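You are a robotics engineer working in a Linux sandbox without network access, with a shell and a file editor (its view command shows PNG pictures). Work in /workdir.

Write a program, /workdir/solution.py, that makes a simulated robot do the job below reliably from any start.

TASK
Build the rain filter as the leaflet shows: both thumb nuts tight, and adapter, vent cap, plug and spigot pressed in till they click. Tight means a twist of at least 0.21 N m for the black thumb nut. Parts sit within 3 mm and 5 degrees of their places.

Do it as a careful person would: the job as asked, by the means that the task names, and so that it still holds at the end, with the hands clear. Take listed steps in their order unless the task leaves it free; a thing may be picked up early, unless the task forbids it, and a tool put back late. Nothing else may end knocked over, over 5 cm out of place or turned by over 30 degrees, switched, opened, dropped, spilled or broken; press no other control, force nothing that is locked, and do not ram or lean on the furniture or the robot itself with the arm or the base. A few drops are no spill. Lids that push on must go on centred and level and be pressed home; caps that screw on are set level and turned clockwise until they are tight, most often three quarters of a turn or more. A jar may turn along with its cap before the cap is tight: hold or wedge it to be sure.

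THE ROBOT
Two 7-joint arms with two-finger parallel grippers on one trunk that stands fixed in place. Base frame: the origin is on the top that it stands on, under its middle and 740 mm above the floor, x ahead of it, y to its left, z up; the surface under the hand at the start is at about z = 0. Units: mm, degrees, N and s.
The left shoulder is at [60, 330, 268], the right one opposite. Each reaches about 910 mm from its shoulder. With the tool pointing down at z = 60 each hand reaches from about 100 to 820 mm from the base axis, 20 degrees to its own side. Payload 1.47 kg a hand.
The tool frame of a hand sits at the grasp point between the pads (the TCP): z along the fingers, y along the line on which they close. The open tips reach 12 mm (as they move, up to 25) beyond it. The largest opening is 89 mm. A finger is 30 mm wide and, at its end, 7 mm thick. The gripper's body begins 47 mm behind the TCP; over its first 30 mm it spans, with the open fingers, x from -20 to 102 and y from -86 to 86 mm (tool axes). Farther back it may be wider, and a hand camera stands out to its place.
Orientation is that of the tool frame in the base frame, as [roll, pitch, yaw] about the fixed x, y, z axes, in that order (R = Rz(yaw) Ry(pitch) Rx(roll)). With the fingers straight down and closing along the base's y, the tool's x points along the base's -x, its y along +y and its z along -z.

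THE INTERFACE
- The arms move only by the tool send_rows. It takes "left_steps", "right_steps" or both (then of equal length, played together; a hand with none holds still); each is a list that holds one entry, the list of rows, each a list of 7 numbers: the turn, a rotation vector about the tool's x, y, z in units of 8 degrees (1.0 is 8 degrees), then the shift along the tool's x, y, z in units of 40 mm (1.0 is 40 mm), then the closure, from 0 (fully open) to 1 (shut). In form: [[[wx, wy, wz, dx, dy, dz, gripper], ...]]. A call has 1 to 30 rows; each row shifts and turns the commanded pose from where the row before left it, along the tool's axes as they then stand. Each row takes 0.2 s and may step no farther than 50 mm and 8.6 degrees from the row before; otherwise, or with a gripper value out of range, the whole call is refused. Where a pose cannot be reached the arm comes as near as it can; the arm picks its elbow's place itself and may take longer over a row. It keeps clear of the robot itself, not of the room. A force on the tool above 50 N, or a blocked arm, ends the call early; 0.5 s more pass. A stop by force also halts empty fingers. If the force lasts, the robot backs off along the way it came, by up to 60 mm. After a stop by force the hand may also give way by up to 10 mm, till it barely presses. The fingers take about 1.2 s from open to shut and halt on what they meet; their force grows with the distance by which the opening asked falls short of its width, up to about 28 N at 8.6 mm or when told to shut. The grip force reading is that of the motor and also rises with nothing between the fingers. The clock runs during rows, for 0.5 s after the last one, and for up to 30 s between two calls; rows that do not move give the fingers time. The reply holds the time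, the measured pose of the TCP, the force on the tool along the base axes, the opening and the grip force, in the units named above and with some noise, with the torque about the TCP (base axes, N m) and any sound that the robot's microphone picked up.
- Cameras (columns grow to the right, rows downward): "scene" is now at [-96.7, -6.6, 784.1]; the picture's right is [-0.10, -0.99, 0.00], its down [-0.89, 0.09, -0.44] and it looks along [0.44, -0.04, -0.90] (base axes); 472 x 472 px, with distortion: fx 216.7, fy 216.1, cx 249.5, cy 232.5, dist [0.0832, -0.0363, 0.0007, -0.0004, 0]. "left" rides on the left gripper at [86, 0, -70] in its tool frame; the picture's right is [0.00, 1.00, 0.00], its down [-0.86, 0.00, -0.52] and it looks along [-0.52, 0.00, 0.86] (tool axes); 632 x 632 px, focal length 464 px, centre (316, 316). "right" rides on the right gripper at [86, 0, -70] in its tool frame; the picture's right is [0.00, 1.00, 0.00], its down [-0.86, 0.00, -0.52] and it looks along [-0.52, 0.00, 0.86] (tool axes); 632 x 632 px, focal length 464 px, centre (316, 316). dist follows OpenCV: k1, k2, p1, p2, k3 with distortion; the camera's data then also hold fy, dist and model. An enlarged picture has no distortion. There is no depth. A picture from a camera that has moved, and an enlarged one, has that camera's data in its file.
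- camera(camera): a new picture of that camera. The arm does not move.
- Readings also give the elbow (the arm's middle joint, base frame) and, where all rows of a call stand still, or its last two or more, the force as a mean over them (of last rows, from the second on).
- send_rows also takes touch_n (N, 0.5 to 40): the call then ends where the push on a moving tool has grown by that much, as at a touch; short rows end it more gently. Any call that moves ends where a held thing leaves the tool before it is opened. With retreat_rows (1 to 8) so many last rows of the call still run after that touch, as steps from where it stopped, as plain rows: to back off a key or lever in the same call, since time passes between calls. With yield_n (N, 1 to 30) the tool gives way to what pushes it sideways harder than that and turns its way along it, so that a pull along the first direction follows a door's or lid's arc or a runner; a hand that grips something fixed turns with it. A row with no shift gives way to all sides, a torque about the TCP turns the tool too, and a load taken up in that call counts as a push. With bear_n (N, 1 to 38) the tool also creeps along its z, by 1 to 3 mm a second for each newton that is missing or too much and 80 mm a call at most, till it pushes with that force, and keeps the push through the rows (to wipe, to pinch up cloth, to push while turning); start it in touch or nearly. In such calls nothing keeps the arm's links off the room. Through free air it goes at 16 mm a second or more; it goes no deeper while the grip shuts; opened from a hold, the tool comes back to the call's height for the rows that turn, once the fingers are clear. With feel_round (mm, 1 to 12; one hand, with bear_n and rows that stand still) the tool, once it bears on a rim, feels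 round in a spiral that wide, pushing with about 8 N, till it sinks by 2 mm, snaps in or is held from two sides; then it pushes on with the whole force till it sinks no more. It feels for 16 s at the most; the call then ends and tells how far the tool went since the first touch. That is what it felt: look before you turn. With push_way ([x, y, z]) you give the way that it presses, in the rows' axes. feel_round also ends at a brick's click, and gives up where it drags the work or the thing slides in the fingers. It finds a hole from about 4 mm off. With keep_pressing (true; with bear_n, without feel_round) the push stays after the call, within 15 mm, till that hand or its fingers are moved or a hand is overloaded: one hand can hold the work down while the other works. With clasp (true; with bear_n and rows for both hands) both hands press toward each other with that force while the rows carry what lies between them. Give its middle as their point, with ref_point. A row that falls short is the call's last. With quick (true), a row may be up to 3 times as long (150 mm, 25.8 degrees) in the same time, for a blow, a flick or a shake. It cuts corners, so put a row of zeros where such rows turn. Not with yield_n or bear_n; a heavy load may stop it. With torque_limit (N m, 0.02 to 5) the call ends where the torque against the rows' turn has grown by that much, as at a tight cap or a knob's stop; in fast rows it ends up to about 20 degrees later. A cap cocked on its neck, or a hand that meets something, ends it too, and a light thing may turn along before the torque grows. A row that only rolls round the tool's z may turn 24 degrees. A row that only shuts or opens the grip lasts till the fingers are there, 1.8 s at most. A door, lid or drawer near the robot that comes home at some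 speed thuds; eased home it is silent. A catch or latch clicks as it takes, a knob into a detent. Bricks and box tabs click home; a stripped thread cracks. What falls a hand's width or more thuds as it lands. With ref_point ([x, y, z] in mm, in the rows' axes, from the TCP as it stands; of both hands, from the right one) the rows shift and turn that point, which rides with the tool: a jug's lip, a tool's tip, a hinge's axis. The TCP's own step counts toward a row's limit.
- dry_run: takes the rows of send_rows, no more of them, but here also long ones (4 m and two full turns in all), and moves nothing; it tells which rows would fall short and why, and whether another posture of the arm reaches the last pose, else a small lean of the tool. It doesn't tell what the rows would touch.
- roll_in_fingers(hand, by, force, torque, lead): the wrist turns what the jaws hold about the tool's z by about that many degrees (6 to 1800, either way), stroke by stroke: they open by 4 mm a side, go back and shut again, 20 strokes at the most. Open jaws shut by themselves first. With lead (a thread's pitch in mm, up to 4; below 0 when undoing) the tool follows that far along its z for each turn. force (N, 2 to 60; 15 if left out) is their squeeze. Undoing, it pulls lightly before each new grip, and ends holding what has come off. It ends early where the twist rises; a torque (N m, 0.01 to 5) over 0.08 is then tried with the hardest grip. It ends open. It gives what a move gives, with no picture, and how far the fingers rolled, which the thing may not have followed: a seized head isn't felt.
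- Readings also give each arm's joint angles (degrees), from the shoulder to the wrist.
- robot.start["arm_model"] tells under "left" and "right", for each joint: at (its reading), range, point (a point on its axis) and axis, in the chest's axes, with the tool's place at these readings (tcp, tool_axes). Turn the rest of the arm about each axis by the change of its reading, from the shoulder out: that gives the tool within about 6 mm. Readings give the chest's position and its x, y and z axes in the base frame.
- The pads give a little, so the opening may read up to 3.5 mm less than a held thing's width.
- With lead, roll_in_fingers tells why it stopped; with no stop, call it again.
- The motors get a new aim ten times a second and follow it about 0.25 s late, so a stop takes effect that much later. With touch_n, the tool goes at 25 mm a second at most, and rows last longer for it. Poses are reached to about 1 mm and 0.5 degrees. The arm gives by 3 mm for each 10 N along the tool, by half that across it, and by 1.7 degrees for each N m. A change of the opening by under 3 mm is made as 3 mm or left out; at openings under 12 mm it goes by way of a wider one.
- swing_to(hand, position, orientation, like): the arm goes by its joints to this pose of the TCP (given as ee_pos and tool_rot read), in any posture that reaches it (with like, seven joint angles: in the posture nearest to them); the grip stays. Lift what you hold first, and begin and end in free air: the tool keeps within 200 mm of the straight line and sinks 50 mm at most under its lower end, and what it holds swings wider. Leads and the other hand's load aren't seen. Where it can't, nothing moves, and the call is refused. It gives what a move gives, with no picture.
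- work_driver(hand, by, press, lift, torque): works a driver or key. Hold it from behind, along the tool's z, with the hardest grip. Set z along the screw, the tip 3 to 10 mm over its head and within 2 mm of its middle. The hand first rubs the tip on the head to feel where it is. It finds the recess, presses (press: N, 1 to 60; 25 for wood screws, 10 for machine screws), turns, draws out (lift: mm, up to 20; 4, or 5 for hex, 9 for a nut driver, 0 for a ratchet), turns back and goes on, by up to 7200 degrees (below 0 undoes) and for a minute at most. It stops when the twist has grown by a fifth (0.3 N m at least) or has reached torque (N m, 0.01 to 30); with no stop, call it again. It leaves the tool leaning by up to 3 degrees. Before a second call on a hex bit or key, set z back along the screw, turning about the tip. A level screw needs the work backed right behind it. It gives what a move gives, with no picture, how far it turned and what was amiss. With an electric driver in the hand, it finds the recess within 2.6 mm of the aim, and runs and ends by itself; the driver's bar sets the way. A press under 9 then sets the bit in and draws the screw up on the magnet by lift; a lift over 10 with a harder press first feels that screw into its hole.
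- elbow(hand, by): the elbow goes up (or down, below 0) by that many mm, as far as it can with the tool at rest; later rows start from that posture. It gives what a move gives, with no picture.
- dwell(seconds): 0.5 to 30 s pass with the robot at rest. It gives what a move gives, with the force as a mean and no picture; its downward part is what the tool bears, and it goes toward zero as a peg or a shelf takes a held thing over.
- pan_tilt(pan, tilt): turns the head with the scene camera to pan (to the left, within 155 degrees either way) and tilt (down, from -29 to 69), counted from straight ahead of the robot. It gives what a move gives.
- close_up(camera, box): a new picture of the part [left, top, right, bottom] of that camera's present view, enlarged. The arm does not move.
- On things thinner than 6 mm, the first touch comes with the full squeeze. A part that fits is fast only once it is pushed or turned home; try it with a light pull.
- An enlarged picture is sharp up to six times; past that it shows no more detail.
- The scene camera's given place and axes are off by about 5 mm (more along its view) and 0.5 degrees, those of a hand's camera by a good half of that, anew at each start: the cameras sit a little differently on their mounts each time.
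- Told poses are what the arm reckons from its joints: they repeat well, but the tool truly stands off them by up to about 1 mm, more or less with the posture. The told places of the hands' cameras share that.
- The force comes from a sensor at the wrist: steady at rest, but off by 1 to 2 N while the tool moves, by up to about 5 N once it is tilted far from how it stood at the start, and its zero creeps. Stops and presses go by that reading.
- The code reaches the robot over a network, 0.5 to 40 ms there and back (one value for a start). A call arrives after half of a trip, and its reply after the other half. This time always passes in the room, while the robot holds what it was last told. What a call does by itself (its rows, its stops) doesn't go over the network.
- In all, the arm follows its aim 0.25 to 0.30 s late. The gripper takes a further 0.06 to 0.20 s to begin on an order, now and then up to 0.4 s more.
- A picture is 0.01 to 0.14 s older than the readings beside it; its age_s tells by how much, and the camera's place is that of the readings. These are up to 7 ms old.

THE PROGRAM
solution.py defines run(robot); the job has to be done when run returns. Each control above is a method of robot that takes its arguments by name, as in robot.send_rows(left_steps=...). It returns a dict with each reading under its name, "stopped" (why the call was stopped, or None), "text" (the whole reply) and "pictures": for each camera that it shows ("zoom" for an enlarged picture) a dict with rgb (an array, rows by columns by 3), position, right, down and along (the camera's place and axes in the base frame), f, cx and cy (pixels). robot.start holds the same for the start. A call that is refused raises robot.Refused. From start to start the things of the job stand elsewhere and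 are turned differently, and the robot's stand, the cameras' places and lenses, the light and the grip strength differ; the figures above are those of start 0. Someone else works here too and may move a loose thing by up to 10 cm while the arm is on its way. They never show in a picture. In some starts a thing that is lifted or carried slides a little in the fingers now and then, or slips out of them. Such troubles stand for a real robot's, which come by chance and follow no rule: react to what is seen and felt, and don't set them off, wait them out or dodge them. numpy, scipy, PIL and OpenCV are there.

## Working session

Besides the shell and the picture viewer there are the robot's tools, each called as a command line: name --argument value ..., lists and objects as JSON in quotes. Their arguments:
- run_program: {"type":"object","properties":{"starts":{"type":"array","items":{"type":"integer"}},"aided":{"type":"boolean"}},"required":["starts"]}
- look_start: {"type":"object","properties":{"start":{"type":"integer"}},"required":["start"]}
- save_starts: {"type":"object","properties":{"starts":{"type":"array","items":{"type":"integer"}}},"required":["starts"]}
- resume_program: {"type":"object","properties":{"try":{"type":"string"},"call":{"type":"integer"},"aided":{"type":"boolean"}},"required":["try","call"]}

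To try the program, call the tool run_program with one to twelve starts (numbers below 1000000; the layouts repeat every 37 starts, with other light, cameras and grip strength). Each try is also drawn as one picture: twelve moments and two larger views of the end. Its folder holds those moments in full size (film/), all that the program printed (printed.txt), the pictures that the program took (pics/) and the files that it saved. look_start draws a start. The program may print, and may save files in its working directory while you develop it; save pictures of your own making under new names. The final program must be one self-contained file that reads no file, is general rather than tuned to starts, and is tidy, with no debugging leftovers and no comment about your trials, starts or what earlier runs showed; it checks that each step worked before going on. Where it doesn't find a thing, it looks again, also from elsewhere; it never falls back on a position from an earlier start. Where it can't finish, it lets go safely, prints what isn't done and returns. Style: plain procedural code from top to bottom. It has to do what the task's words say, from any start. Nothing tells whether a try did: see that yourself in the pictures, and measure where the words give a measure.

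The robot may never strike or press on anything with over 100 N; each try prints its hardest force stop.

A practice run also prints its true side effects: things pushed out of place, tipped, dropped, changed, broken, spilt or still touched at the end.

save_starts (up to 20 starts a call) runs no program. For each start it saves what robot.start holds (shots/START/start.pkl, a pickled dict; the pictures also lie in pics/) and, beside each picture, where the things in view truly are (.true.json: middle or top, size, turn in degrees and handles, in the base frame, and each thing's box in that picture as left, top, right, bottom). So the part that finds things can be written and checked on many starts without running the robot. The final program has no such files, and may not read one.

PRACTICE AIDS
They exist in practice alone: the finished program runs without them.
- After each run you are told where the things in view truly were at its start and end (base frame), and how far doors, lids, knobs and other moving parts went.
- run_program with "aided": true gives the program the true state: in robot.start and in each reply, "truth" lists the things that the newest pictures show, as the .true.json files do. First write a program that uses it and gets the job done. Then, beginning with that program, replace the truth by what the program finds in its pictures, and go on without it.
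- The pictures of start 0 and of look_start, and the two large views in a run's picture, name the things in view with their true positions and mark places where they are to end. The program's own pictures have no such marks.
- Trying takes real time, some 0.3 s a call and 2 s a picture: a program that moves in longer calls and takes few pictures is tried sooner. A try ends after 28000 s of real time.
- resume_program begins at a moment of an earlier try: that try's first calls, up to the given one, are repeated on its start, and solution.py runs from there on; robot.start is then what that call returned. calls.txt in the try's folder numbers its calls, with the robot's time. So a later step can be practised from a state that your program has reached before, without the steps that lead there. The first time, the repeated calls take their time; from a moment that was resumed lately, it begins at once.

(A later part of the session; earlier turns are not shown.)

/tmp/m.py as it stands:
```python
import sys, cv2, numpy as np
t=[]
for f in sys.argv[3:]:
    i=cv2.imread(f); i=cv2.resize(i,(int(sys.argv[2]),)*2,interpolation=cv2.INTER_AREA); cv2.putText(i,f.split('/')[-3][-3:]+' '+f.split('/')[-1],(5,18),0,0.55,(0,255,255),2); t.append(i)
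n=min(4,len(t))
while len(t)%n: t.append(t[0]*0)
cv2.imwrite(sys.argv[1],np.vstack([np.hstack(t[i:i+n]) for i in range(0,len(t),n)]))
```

resume_program --try "050_start241" --call 391

```text
start 241: the program ran to its end; ended at 611 s after 2 calls; force stops 1, the hardest at 70 N; side effects: filter nut is still touched; picture: runs/051_start241/film.png
truly, at the start (base frame, mm): weir plate middle [365.0, 400.0, 44.0], turned -90.0 degrees; coarse screen middle [365.0, 358.0, 44.0], turned -90.0 degrees; fine screen middle [365.0, 442.0, 44.0], turned -90.0 degrees; leaf basket middle [121.0, 107.0, 36.0], turned 174.0 degrees; float ball middle [459.0, 181.0, 18.0], turned 143.0 degrees; filter lid middle [390.0, 140.0, 64.0], turned -90.0 degrees; black thumb nut middle [399.0, -193.0, 16.0], turned 86.0 degrees; black thumb nut middle [478.0, -35.0, 8.0], turned 50.0 degrees; downspout adapter middle [184.0, 407.0, 22.0], turned -61.0 degrees; vent cap middle [246.0, -32.0, 13.0], turned 46.0 degrees; drain plug middle [244.0, -115.0, 21.0], turned -85.0 degrees; hose spigot middle [233.0, -164.0, 25.0], turned -90.0 degrees; filter leaflet middle [628.0, 102.0, 133.0], turned -92.0 degrees
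truly, at the end (base frame, mm): leaf basket middle [260.0, 213.0, 56.0], turned 158.0 degrees; filter lid middle [261.0, 139.0, 109.0], turned -90.0 degrees; black thumb nut middle [170.0, 261.0, 76.0], turned 154.0 degrees; black thumb nut middle [478.0, -35.0, 8.0], turned 50.0 degrees; downspout adapter middle [184.0, 407.0, 22.0], turned -61.0 degrees; vent cap middle [246.0, -32.0, 13.0], turned 46.0 degrees; drain plug middle [244.0, -115.0, 21.0], turned -85.0 degrees; hose spigot middle [233.0, -164.0, 25.0], turned -90.0 degrees
time_s: 610.6
left_ee_pos: [170.3, 238.0, 84.8]
left_tool_rot: [-171.4, 47.3, -80.5]
left_force: [1.2, 0.5, -0.4]
left_ft_torque: [-0.01, 0.27, 0.23]
left_grip_width: 29.3
left_grasp_force: 27.4
left_joint angles: [-34.8, 40.7, 99.6, 156.2, -42.0, 95.1, 24.1]
left_elbow: [241.1, 393.2, 495.8]
right_ee_pos: [-258.0, -514.6, 391.8]
right_tool_rot: [179.9, 0.0, -149.8]
right_force: [0.0, 0.1, 0.1]
right_ft_torque: [0.0, 0.0, -0.01]
right_grip_width: 41.5
right_grasp_force: 0.1
right_joint angles: [-144.8, -20.0, -3.9, 110.0, -1.4, 90.0, 1.4]
right_elbow: [100.0, -298.1, 560.8]
left joints allow a turn about the tool's z of: [170.0, -170.0]
chest position: [0.1, -0.2, 267.9]
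chest axes: [[1.0, -0.0001, 0.0], [0.0001, 1.0, 0.0], [0.0, 0.0, 1.0]]
head pan, tilt: [18.9, 62.6]
stops so far: 1, the hardest at 70 N
stopped in row 5 (left hand): the force on the tool passed its limit at 70 N (the readings are from after the stop); the commanded pose is now the measured one
{'stopped': 'stopped in row 5 (left hand): the force on the tool passed its limit at 70 N (the readings are from after the stop); the commanded pose is now the measured one', 'time_s': 610.6, 'left_ee_pos': [170.3, 238.0, 84.8], 'left_tool_rot': [-171.4, 47.3, -80.5], 'left_force': [1.2, 0.5, -0.4], 'left_ft_torque': [-0.01, 0.27, 0.23], 'left_grip_width': 29.3, 'left_grasp_force': 27.4, 'left_joint angles': [-34.8, 40.7, 99.6, 156.2, -42.0, 95.1, 24.1], 'left_elbow': [241.1, 393.2, 495.8], 'right_ee_pos': [-258.0, -514.6, 391.8], 'right_tool_rot': [179.9, 0.0, -149.8], 'right_force': [0.0, 0.1, 0.1], 'right_ft_torque': [0.0, 0.0, -0.01], 'right_grip_width': 41.5, 'right_grasp_force': 0.1, 'right_joint angles': [-144.8, -20.0, -3.9, 110.0, -1.4, 90.0, 1.4], 'right_elbow': [100.0, -298.1, 560.8], "left joints allow a turn about the tool's z of": [170.0, -170.0], 'chest position': [0.1, -0.2, 267.9], 'chest axes': [[1.0, -0.0001, 0.0], [0.0001, 1.0, 0.0], [0.0, 0.0, 1.0]], 'head pan, tilt': [18.9, 62.6], 'stops so far': '1, the hardest at 70 N', 'stopped in row 5 (left hand)': 'the force on the tool passed its limit at 70 N (the readings are from after the stop); the commanded pose is now the measured one'}
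```

```bash
cd /workdir && cp dev/keep/solution_049.py solution.py; cat runs/051*/printed.txt | cut -c1-1500; ls runs/051*/pics
```

```text
time_s: 610.6
left_ee_pos: [170.3, 238.0, 84.8]
left_tool_rot: [-171.4, 47.3, -80.5]
left_force: [1.2, 0.5, -0.4]
left_ft_torque: [-0.01, 0.27, 0.23]
left_grip_width: 29.3
left_grasp_force: 27.4
left_joint angles: [-34.8, 40.7, 99.6, 156.2, -42.0, 95.1, 24.1]
left_elbow: [241.1, 393.2, 495.8]
right_ee_pos: [-258.0, -514.6, 391.8]
right_tool_rot: [179.9, 0.0, -149.8]
right_force: [0.0, 0.1, 0.1]
right_ft_torque: [0.0, 0.0, -0.01]
right_grip_width: 41.5
right_grasp_force: 0.1
right_joint angles: [-144.8, -20.0, -3.9, 110.0, -1.4, 90.0, 1.4]
right_elbow: [100.0, -298.1, 560.8]
left joints allow a turn about the tool's z of: [170.0, -170.0]
chest position: [0.1, -0.2, 267.9]
chest axes: [[1.0, -0.0001, 0.0], [0.0001, 1.0, 0.0], [0.0, 0.0, 1.0]]
head pan, tilt: [18.9, 62.6]
stops so far: 1, the hardest at 70 N
stopped in row 5 (left hand): the force on the tool passed its limit at 70 N (the readings are from after the stop); the commanded pose is now the measured one
{'stopped': 'stopped in row 5 (left hand): the force on the tool passed its limit at 70 N (the readings are from after the stop); the commanded pose is now the measured one', 'time_s': 610.6, 'left_ee_pos': [170.3, 238.0, 84.8], 'left_tool_rot': [-171.4, 47.3, -80.5], 'left_force': [1.2, 0.5, -0.4], 'left_ft_torque': [-0.01, 0.27, 0.23], 'left_grip_width': 29.3, 'left_grasp_force': 27.4, 'left_joint angles': [-34.8, 40.7, 99.6, 156.2, -42.0, 95.1, 24.1], 'left_elbow': [241.1, 393.2, 495.8], 'right_ee_pos': [-258.0, -514.6, 391.8], 'right_tool_rot': [179.9, 0.0, -149.8], 'right_force': [0.0, 0.1, 0.1], 'right_ft_torque': [0.0, 0.0, -0.01], 'right_grip_width': 41.5, 'right_grasp_force':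 0.1, 'right_joint angles': [-144.8, -20.0, -3.9, 110.0, -1.4, 90.0, 1.4], 'right_elbow': [100.0, -298.1, 560.8], "left joints allow a turn about the tool's z of": [170.0, -170.0], 'chest position': [0.1, -0.2, 267.9], 'chest axes': [[1.0, -0.0001, 0.0], [0.0001, 1.0, 0.0], [0.0, 0.0, 1.0]], 'head pan, tilt': [18.9, 62.6], 'stops so far': '1, the hardest at 70 N', 'stopped in row 5 (left hand)': 'the force on the tool passed its limit at 70 N (the readings are from after the stop); the commanded pose is now the measured one'}
434_scene.json
434_scene.png
435_left.json
435_left.png
```

```bash
cd /workdir; md5sum solution.py dev/keep/solution_049.py; ls runs | tail -20; cat dev/inside.py | head -60
```

```text
00d78498852f098ddeece3d8aa90600a  solution.py
00d78498852f098ddeece3d8aa90600a  dev/keep/solution_049.py
049_start226
049_start227
049_start228
049_start229
049_start230
049_start231
049_start232
050_start233
050_start234
050_start235
050_start236
050_start237
050_start238
050_start239
050_start240
050_start241
050_start242
050_start243
050_start244
051_start241
"""inside.py OUT RUN...: for each try, the last picture that shows the open housing with ball and plates, with the seats drawn in."""
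import sys, glob, json, os
import numpy as np, cv2
Y0 = {}
def cam(j):
    return np.array(j['position']), np.array([j['right'], j['down'], j['along']]), j['f'], np.array([j['cx'], j['cy']])
def proj(c, p):
    l = (np.atleast_2d(p) - c[0]) @ c[1].T
    return l[:, :2] / l[:, 2:] * c[2] + c[3] - 0.5, l[:, 2]
tiles = []
for arg in sys.argv[2:]:
    run, y0 = arg.split(':'); y0 = float(y0)
    best = None
    for f in sorted(glob.glob(f'runs/{run}/pics/*.json')):
        j = json.load(open(f))
        if 'scene' in f or 'position' not in j: continue
        c = cam(j); img = cv2.imread(f[:-5] + '.png') if os.path.exists(f[:-5] + '.png') else cv2.imread(f[:-5] + '.jpg')
        def col(p):
            px, z = proj(c, p); x, y = px[0]
            if z[0] < 10 or not (4 < x < 627 and 4 < y < 627): return None
            return np.median(img[int(y) - 3:int(y) + 4, int(x) - 3:int(x) + 4].reshape(-1, 3), 0)[::-1] + 8.
        blue = [col([260 + dx, y0 - 40, 92]) for dx in (-25, 0, 25)]
        yellow = [col([260 + dx, y0 - 10, 92]) for dx in (-25, 0, 25)]
        if any(b is not None and b[2] > 1.6 * b[0] for b in blue) and any(b is not None and b[1] > 1.6 * b[2] for b in yellow) and c[0][2] < 330:
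            sc = sum(b is not None and b[2] > 1.5 * b[0] for b in blue) + sum(b is not None and b[1] > 1.5 * b[2] for b in yellow)
            if not best or sc >= best[0] - 1: best = (sc, f, c, img)
    if not best:
        print(run, 'none'); continue
    sc, f, c, img = best; print(run, f, sc)
    for y in (20, -10, -40):
        for p in proj(c, [[260 + a, y0 + y + b, 92] for a in (-38, 38) for b in (-3, 3)])[0]:
            cv2.circle(img, tuple(int(v) for v in p), 3, (255, 0, 255), -1)
    cv2.circle(img, tuple(int(v) for v in proj(c, [260, y0 - 82, 38])[0][0]), 4, (255, 0, 255), -1)
    cv2.putText(img, run, (8, 28), 0, 0.9, (0, 255, 255), 2)
    tiles.append(cv2.resize(img, (420, 420), interpolation=cv2.INTER_AREA))
n = min(4, len(tiles))
while len(tiles) % n: tiles.append(tiles[0] * 0)
cv2.imwrite(sys.argv[1], np.vstack([np.hstack(tiles[i:i + n]) for i in range(0, len(tiles), n)]))
```

```bash
cd /workdir; wc -l src/*.py; cat src/d_moves.py
```

```text
  209 src/a_geometry.py
  127 src/b_shapes.py
  105 src/c_arm.py
  276 src/d_moves.py
  189 src/e_grips.py
  133 src/f_fitting.py
  306 src/g_finding.py
  110 src/h_looking.py
  521 src/i_steps.py
 1976 total


# ---------------------------------------------------------------- moving an arm

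HANDS = ("left", "right")
OPEN = 88.8
STILL = [0.0] * 6
HARDEST_PUSH = 47.0
BODY_POINTS = skin(HAND_BODY, 14)


class Trouble(Exception):
    """A step did not work."""


class Missing(Trouble):
    """A part was looked for everywhere in vain."""


def call(job, control, **arguments):
    """Call the robot, and note its readings and whether something has clicked in and not popped out again."""
    try:
        reply = getattr(job.robot, control)(**arguments)
    except job.robot.Refused as refusal:
        raise Trouble(f"{control} was refused: {refusal}")
    job.now = job.now if control == "camera" else reply
    heard = str(reply.get("heard"))
    job.clicked = (job.clicked or "snap" in heard) and "pop" not in heard
    return reply


def tool(job, hand):
    return read_pose(job.now, hand)


def posture(job, hand):
    return np.array(job.now[hand + "_joint angles"], float)


def width(job, hand):
    return job.now[hand + "_grip_width"]


def force(job, hand):
    return np.array(job.now.get(hand + "_mean force", job.now[hand + "_force"]), float)


def other(hand):
    return HANDS[hand == "left"]


def room(job, without=()):
    """The shape of everything that stands about."""
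    return BENCH + TRUNK + [solid for name, pose in job.places.items() if name not in without
                            for solid in placed(SHAPES[name], pose)]


def arm_shape(job, hand, angles):
    arm = job.arms[hand]
    balls = [ball(radius + 22, frame(place)) for radius, place in zip(arm["ball_radius"], link_balls(arm, angles)[0])]
    return balls + placed(finger_shape(OPEN) + HAND_BODY, tool_poses(arm, angles)[0])


def hand_points(opening, step):
    return np.vstack([skin(finger_shape(opening), step), BODY_POINTS])


def load_points(job, step):
    """Points on the working hand and on what it holds."""
    held = [carry(job.held.pose, skin(SHAPES[job.held.name], step))] if job.held else []
    return np.vstack([hand_points(width(job, job.working), step), *held])


def link_room(arm, angles, obstacles):
    """How far the links stay from the obstacles, and the hand from the robot itself, in each posture."""
    balls, moving = link_balls(arm, angles), arm["ball_link"] > 0
    inner = arm["ball_link"] < 3
    hull = carry_each(tool_poses(arm, angles), HULL_PLACES)
    own = np.linalg.norm(hull[:, :, None] - balls[:, None, inner], axis=-1) - arm["ball_radius"][inner]
    return np.min([clearance(obstacles, balls[:, moving], arm["ball_radius"][moving]),
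                   (own.min(2) - HULL_RADII).min(1) - 10, clearance(ARM_BASES, hull, HULL_RADII)], 0)


def least_room(job):
    """The room that the arm needs; more for a part that is not yet held, as it may come to sit a little off."""
    return 4.0 if job.held else 6.0


def reach(job, hand, poses, obstacles):
    """For each tool pose, the posture and its cost (infinite where there is none)."""
    arm = job.arms[hand]
    seeds = first_angles(arm, poses)
    seeds = np.vstack([seeds, seeds + (-45, -30, 45, 30, 0, 0, 0), seeds + (45, -30, -45, 30, 0, 0, 0)])
    pulls = np.repeat([[0.15], [0.0], [0.0]], len(poses), 0)
    angles, arrived = solve_angles(arm, np.tile(poses, (3, 1, 1)), seeds, pulls)
    cost = np.full(len(angles), np.inf)
    if arrived.any():
        free = link_room(arm, angles[arrived], obstacles)
        cost[arrived] = np.where(free > least_room(job), awkwardness(arm, angles[arrived]) + (30 - free) / 10, np.inf)
    best = cost.reshape(3, -1).argmin(0) * len(poses) + np.arange(len(poses))
    return angles[best], cost[best]


def follow(job, hand, angles, poses):
    """The postures in which the arm passes through these poses from these angles on, or None."""
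    postures = []
    for pose in poses:
        angles, arrived = solve_angles(job.arms[hand], pose[None], np.atleast_2d(angles), pull=0, rounds=25)
        if not arrived[0]:
            return None
        postures.append(angles[0])
    return np.array(postures)


def shortest_way(stops, open_way, blocked):
    """The shortest chain of stops from the first to the second whose legs are all open; or None."""
    lengths, tested = np.linalg.norm((stops[:, None] - stops) * JOINT_WEIGHT, axis=2) + 12, set()
    for a, b in blocked:
        lengths[a, b] = lengths[b, a] = 0
    for attempt in range(1500):
        before, order = dijkstra(lengths, indices=1, return_predecessors=True)[1], [0]
        while before[order[-1]] >= 0:
            order.append(before[order[-1]])
        if len(order) == 1:
            return None
        for a, b in set(zip(order, order[1:])) - tested:
            if not open_way(stops[a], stops[b]):
                lengths[a, b] = lengths[b, a] = 0
                blocked.append((a, b))
                break
            tested.add((a, b))
        else:
            return stops[order]


def route(job, goal):
    """Postures that lead the working arm clear of everything to the goal posture, if need be the way it came."""
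    hand = job.working
    arm, ends = job.arms[hand], np.array([posture(job, hand), goal])
    obstacles = room(job) + arm_shape(job, other(hand), posture(job, other(hand)))
    points = load_points(job, 10)

    def room_at(angles):
        hand_room = clearance(obstacles, carry_each(tool_poses(arm, angles), points))
        return np.minimum(link_room(arm, angles, obstacles), hand_room)

    at_ends, end_poses = room_at(ends), tool_poses(arm, ends)

    def free(angles):
        return room_at(angles) >= np.minimum(18, (at_ends - 1.5 + 0.4 * np.abs(angles[:, None] - ends).max(2)).min(1))

    def open_way(a, b):
        path = np.linspace(a, b, int(np.abs((b - a) * JOINT_WEIGHT).max() / 1.5) + 2)
        return free(path[::5]).all() and free(path).all()

    if open_way(*ends):
        return ends
    near = [shift(z=height) @ end_poses for height in (35, 70, 130, 220)]
    near += [end_poses @ shift(z=-back) for back in (40, 90)]
    pairs = [solve_angles(arm, poses, ends, pull=0.05)[0] for poses in near]
    pairs += [ends * (1, 0, 0, 0, 0, 0, 1) + PARKED * (0, 1, 1, 1, 1, 1, 0)]
    plain, stops, blocked = np.vstack(pairs + [pair.mean(0) for pair in pairs] + job.trails[hand][-8:]), ends, []
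    for scatter in (0, 4, 7, 10, 14):
        more = np.clip(plain + job.chance.normal(0, scatter, plain.shape) / JOINT_WEIGHT, *(arm["range"].T * 0.97))
        stops = np.vstack([stops, more[free(more)]])
        if (way := shortest_way(stops, open_way, blocked)) is not None:
            return way
    raise Trouble(f"no free way for the {hand} arm")


def swing(job, angles):
    """Swing the working arm straight to a posture; where the robot declines, lead the tool along the same way."""
    hand = job.working
    *between, pose = tool_poses(job.arms[hand], np.linspace(posture(job, hand), angles, 5)[1:])
    try:
        reply = call(job, "swing_to", hand=hand, position=pose[:3, 3].tolist(), like=angles.tolist(),
                     orientation=Rotation.from_matrix(pose[:3, :3]).as_euler("xyz", degrees=True).tolist())
    except Trouble:
        for stop in [*between, pose]:
            glide(job, stop)
    else:
        if reply["stopped"]:
            raise Trouble(f"the {hand} arm was stopped: {reply['stopped']}")


def travel(job, goal):
    """Bring the working arm through free air to a posture."""
    stops, job.way_back = route(job, goal), None
    job.trails[job.working] += list(stops[:-1])
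    for begin, end in zip(stops, stops[1:]):
        legs = np.abs((end - begin) / (55, 45, 55, 55, 90, 70, 150)).max()
        for angles in np.linspace(begin, end, int(np.ceil(legs)) + 1)[1:] if legs > 0.005 else []:
            swing(job, angles)


def park(job, hand):
    job.working = hand
    if np.abs(posture(job, hand) - PARKED).max() > 8:
        travel(job, PARKED)


def work_with(job, hand):
    park(job, other(hand))
    job.working = hand


def send(job, rows, **options):
    """Send the working hand rows of a turn (degrees) and a shift (mm), which may end with a new opening (mm);
    tell whether something stopped them."""
    hand, steps = job.working, []
    for row in rows:
        job.openings[hand] = float(np.clip(row[6], 0, OPEN)) if len(row) > 6 else job.openings[hand]
        steps.append([*(np.array(row[:6], float) / (8, 8, 8, 40, 40, 40)).tolist(), 1 - job.openings[hand] / OPEN])
    return bool(call(job, "send_rows", **{hand + "_steps": [steps]}, **options)["stopped"])


def rows_to(begin, end, step):
    """Rows that take the tool along a straight line."""
    twist, way = turn_of(inverse(begin) @ end), end[:3, 3] - begin[:3, 3]
    count = int(min(28, max(np.linalg.norm(way) / step, np.linalg.norm(twist) / 6) + 1))
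    return [[*twist / count, *(begin @ turn(*twist * k / count))[:3, :3].T @ way / count] for k in range(count)]


def nudge(job, way):
    """Shift the tool a little along the base's axes, and let it come to rest."""
    return send(job, [[0, 0, 0, *tool(job, job.working)[:3, :3].T @ way], STILL, STILL])


def glide(job, pose, within=2.0):
    """Move the tool straight through free air to a pose, and correct until it is there."""
    for attempt in range(5):
        left_over = inverse(tool(job, job.working)) @ pose
        off = max(np.linalg.norm(left_over[:3, 3]), np.linalg.norm(turn_of(left_over)))
        if off < (within if attempt < 4 else 2.0):
            return
        rows = np.array(rows_to(tool(job, job.working), pose, 20.0)) * (1.0 if off > 1.5 else 0.6)
        if attempt < 4 and send(job, [*rows, STILL]) and (job.held or "left the tool" not in job.now["stopped"]):
            raise Trouble("the hand was stopped: " + job.now["stopped"])
    raise Trouble("the hand fell short")


def feel_toward(job, pose, touch=5.0, step=3.0):
    """Move the tool slowly toward a pose till it touches something; give how far it stays short."""
    begin = tool(job, job.working)
    send(job, rows_to(begin, pose, step), touch_n=touch)
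    return (pose[:3, 3] - tool(job, job.working)[:3, 3]) @ unit(pose[:3, 3] - begin[:3, 3])


def force_at_rest(job):
    send(job, [STILL] * 3)
    return force(job, job.working)


def ease(job, wanted):
    """Give way till the force on the tool is about as wanted."""
    for attempt in range(8):
        load = force(job, job.working) - wanted
        if np.linalg.norm(load) < 3.5:
            break
        nudge(job, load * 0.3)


def push_home(job, way, unloaded, furthest):
    """Push harder and harder, giving way to the sides, till something clicks or the tool has gone too far."""
    begin = tool(job, job.working)
    for stroke in range(30):
        load = force(job, job.working) - unloaded
        push = -load @ way
        if job.clicked or push > HARDEST_PUSH or (tool(job, job.working) - begin)[:3, 3] @ way > furthest:
            break
        if nudge(job, way * np.clip((HARDEST_PUSH + 1 - push) / 4, 0.8, 3.0) + (load + push * way) * 0.2):
            break


def set_grip(job, opening):
    send(job, [[*STILL, opening]])
```

```bash
cd /workdir; OMP_NUM_THREADS=1 python3 dev/inside.py /tmp/in.png 050_start233:140 050_start234:-10 050_start235:40 050_start236:-60 050_start237:40 050_start239:-60 050_start240:-60 050_start241:140 050_start242:-160 050_start243:-110 050_start244:40; ls runs/051_start241/pics; cat runs/051_start241/printed.txt
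```

```text
050_start233 runs/050_start233/pics/229_left.json 6
050_start234 runs/050_start234/pics/250_left.json 6
050_start235 runs/050_start235/pics/263_left.json 6
050_start236 none
050_start237 runs/050_start237/pics/266_left.json 6
050_start239 runs/050_start239/pics/245_left.json 6
050_start240 runs/050_start240/pics/304_left.json 6
050_start241 runs/050_start241/pics/268_left.json 6
050_start242 runs/050_start242/pics/257_left.json 6
050_start243 runs/050_start243/pics/433_right.json 6
050_start244 runs/050_start244/pics/290_left.json 6
434_scene.json
434_scene.png
435_left.json
435_left.png
time_s: 610.6
left_ee_pos: [170.3, 238.0, 84.8]
left_tool_rot: [-171.4, 47.3, -80.5]
left_force: [1.2, 0.5, -0.4]
left_ft_torque: [-0.01, 0.27, 0.23]
left_grip_width: 29.3
left_grasp_force: 27.4
left_joint angles: [-34.8, 40.7, 99.6, 156.2, -42.0, 95.1, 24.1]
left_elbow: [241.1, 393.2, 495.8]
right_ee_pos: [-258.0, -514.6, 391.8]
right_tool_rot: [179.9, 0.0, -149.8]
right_force: [0.0, 0.1, 0.1]
right_ft_torque: [0.0, 0.0, -0.01]
right_grip_width: 41.5
right_grasp_force: 0.1
right_joint angles: [-144.8, -20.0, -3.9, 110.0, -1.4, 90.0, 1.4]
right_elbow: [100.0, -298.1, 560.8]
left joints allow a turn about the tool's z of: [170.0, -170.0]
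chest position: [0.1, -0.2, 267.9]
chest axes: [[1.0, -0.0001, 0.0], [0.0001, 1.0, 0.0], [0.0, 0.0, 1.0]]
head pan, tilt: [18.9, 62.6]
stops so far: 1, the hardest at 70 N
stopped in row 5 (left hand): the force on the tool passed its limit at 70 N (the readings are from after the stop); the commanded pose is now the measured one
{'stopped': 'stopped in row 5 (left hand): the force on the tool passed its limit at 70 N (the readings are from after the stop); the commanded pose is now the measured one', 'time_s': 610.6, 'left_ee_pos': [170.3, 238.0, 84.8], 'left_tool_rot': [-171.4, 47.3, -80.5], 'left_force': [1.2, 0.5, -0.4], 'left_ft_torque': [-0.01, 0.27, 0.23], 'left_grip_width': 29.3, 'left_grasp_force': 27.4, 'left_joint angles': [-34.8, 40.7, 99.6, 156.2, -42.0, 95.1, 24.1], 'left_elbow': [241.1, 393.2, 495.8], 'right_ee_pos': [-258.0, -514.6, 391.8], 'right_tool_rot': [179.9, 0.0, -149.8], 'right_force': [0.0, 0.1, 0.1], 'right_ft_torque': [0.0, 0.0, -0.01], 'right_grip_width': 41.5, 'right_grasp_force': 0.1, 'right_joint angles': [-144.8, -20.0, -3.9, 110.0, -1.4, 90.0, 1.4], 'right_elbow': [100.0, -298.1, 560.8], "left joints allow a turn about the tool's z of": [170.0, -170.0], 'chest position': [0.1, -0.2, 267.9], 'chest axes': [[1.0, -0.0001, 0.0], [0.0001, 1.0, 0.0], [0.0, 0.0, 1.0]], 'head pan, tilt': [18.9, 62.6], 'stops so far': '1, the hardest at 70 N', 'stopped in row 5 (left hand)': 'the force on the tool passed its limit at 70 N (the readings are from after the stop); the commanded pose is now the measured one'}
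```

View /tmp/in.png

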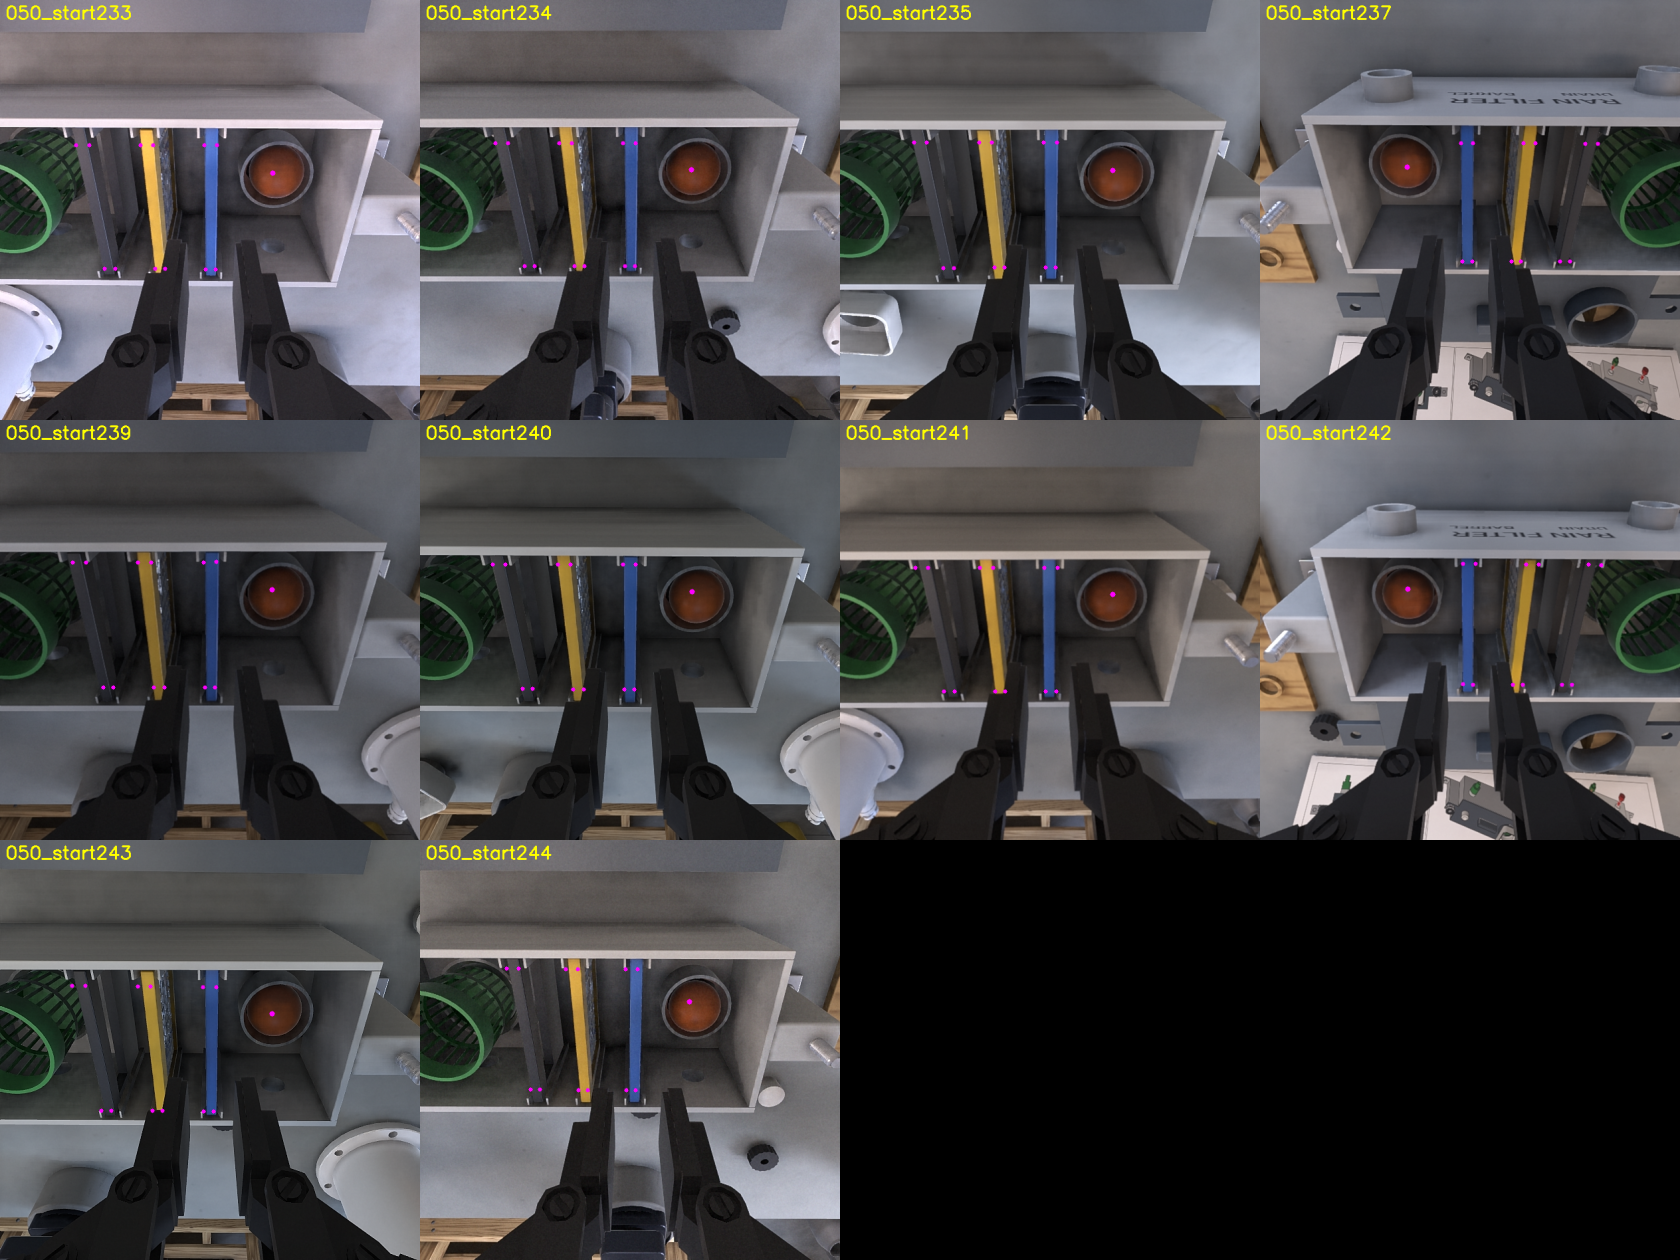

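```bash
cd /workdir; cat runs/050_start236/printed.txt | head -30; cat dev/pics.py; ls runs/050_start236/pics | wc -l; python3 /tmp/m.py /tmp/s.png 700 runs/051_start241/pics/434_scene.png runs/051_start241/pics/435_left.png
```

```text
plug: it does not go in
the rain filter is built
import sys, glob, json
for f in sorted(glob.glob(f'/workdir/runs/{sys.argv[1]}/pics/*.json'), key=lambda f: int(f.split('/')[-1].split('_')[0])):
    n = int(f.split('/')[-1].split('_')[0])
    if int(sys.argv[2]) <= n <= int(sys.argv[3]):
        j = json.load(open(f)); print(f.split('/')[-1][:-5], [round(v) for v in j['position']], [round(v, 2) for v in j['along']])
192
```

View /tmp/s.png

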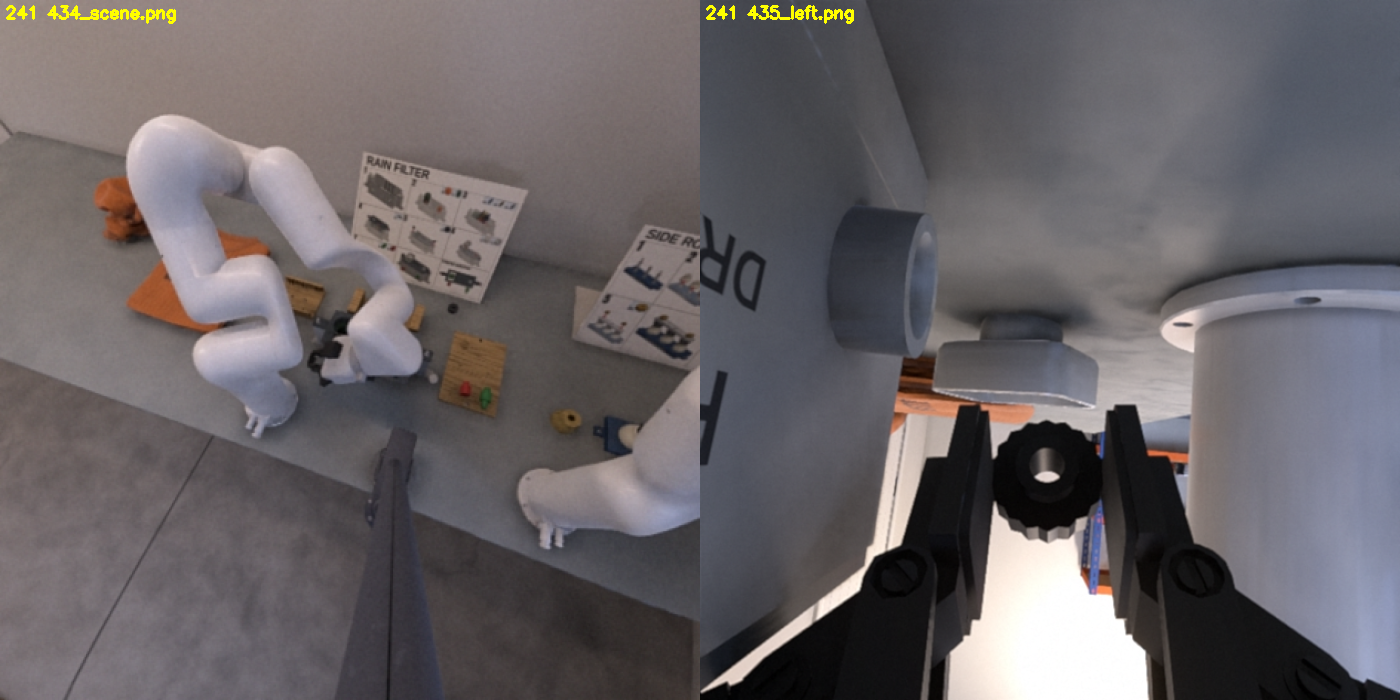

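```bash
cd /workdir; sed -n 415,445p runs/050_start241/calls.txt | cut -c1-260; python3 dev/pics.py 050_start236 200 330
```

```text
415 649.9 s send_rows
416 649.9 s camera
417 651.3 s send_rows
418 652.2 s send_rows
419 653.2 s send_rows
420 654.2 s send_rows
421 656.5 s send_rows
422 657.9 s send_rows
423 657.9 s camera
424 659.5 s send_rows
425 662.1 s swing_to
426 664.1 s swing_to
427 664.1 s camera
428 666.2 s send_rows
429 667.2 s send_rows
430 667.2 s camera
431 669.3 s send_rows
432 671.2 s send_rows
433 672.3 s send_rows
434 673.9 s send_rows
435 673.9 s camera
436 676.8 s swing_to
437 678.5 s swing_to
438 679.9 s send_rows
439 681.8 s swing_to
440 684.3 s swing_to
441 686.0 s swing_to
442 687.6 s swing_to
443 689.1 s send_rows
444 690.3 s send_rows
445 690.3 s camera
209_left [347, -69, 230] [-0.51, 0.0, -0.86]
213_left [452, 242, 218] [-0.52, 0.0, -0.86]
215_left [450, 241, 182] [-0.51, 0.01, -0.86]
222_left [450, 242, 158] [-0.51, 0.0, -0.86]
228_left [347, -100, 269] [-0.52, 0.0, -0.85]
233_left [347, -100, 252] [-0.52, 0.0, -0.85]
241_left [346, -100, 231] [-0.51, 0.0, -0.86]
244_left [389, -146, 213] [0.0, 0.52, -0.85]
246_left [390, -146, 177] [0.01, 0.51, -0.86]
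254_left [391, -146, 153] [0.0, 0.51, -0.86]
257_left [261, -146, 243] [-0.0, 0.52, -0.86]
261_left [261, -146, 226] [-0.0, 0.51, -0.86]
271_left [260, -146, 258] [0.0, 0.51, -0.86]
276_left [81, -220, 159] [0.5, 0.13, -0.86]
278_left [81, -220, 125] [0.5, 0.13, -0.86]
281_left [81, -220, 99] [0.5, 0.13, -0.86]
285_left [321, 16, 242] [-0.37, 0.37, -0.85]
288_left [322, 16, 222] [-0.37, 0.37, -0.86]
298_left [322, 17, 269] [-0.37, 0.37, -0.85]
303_left [322, 16, 240] [-0.36, 0.37, -0.86]
```

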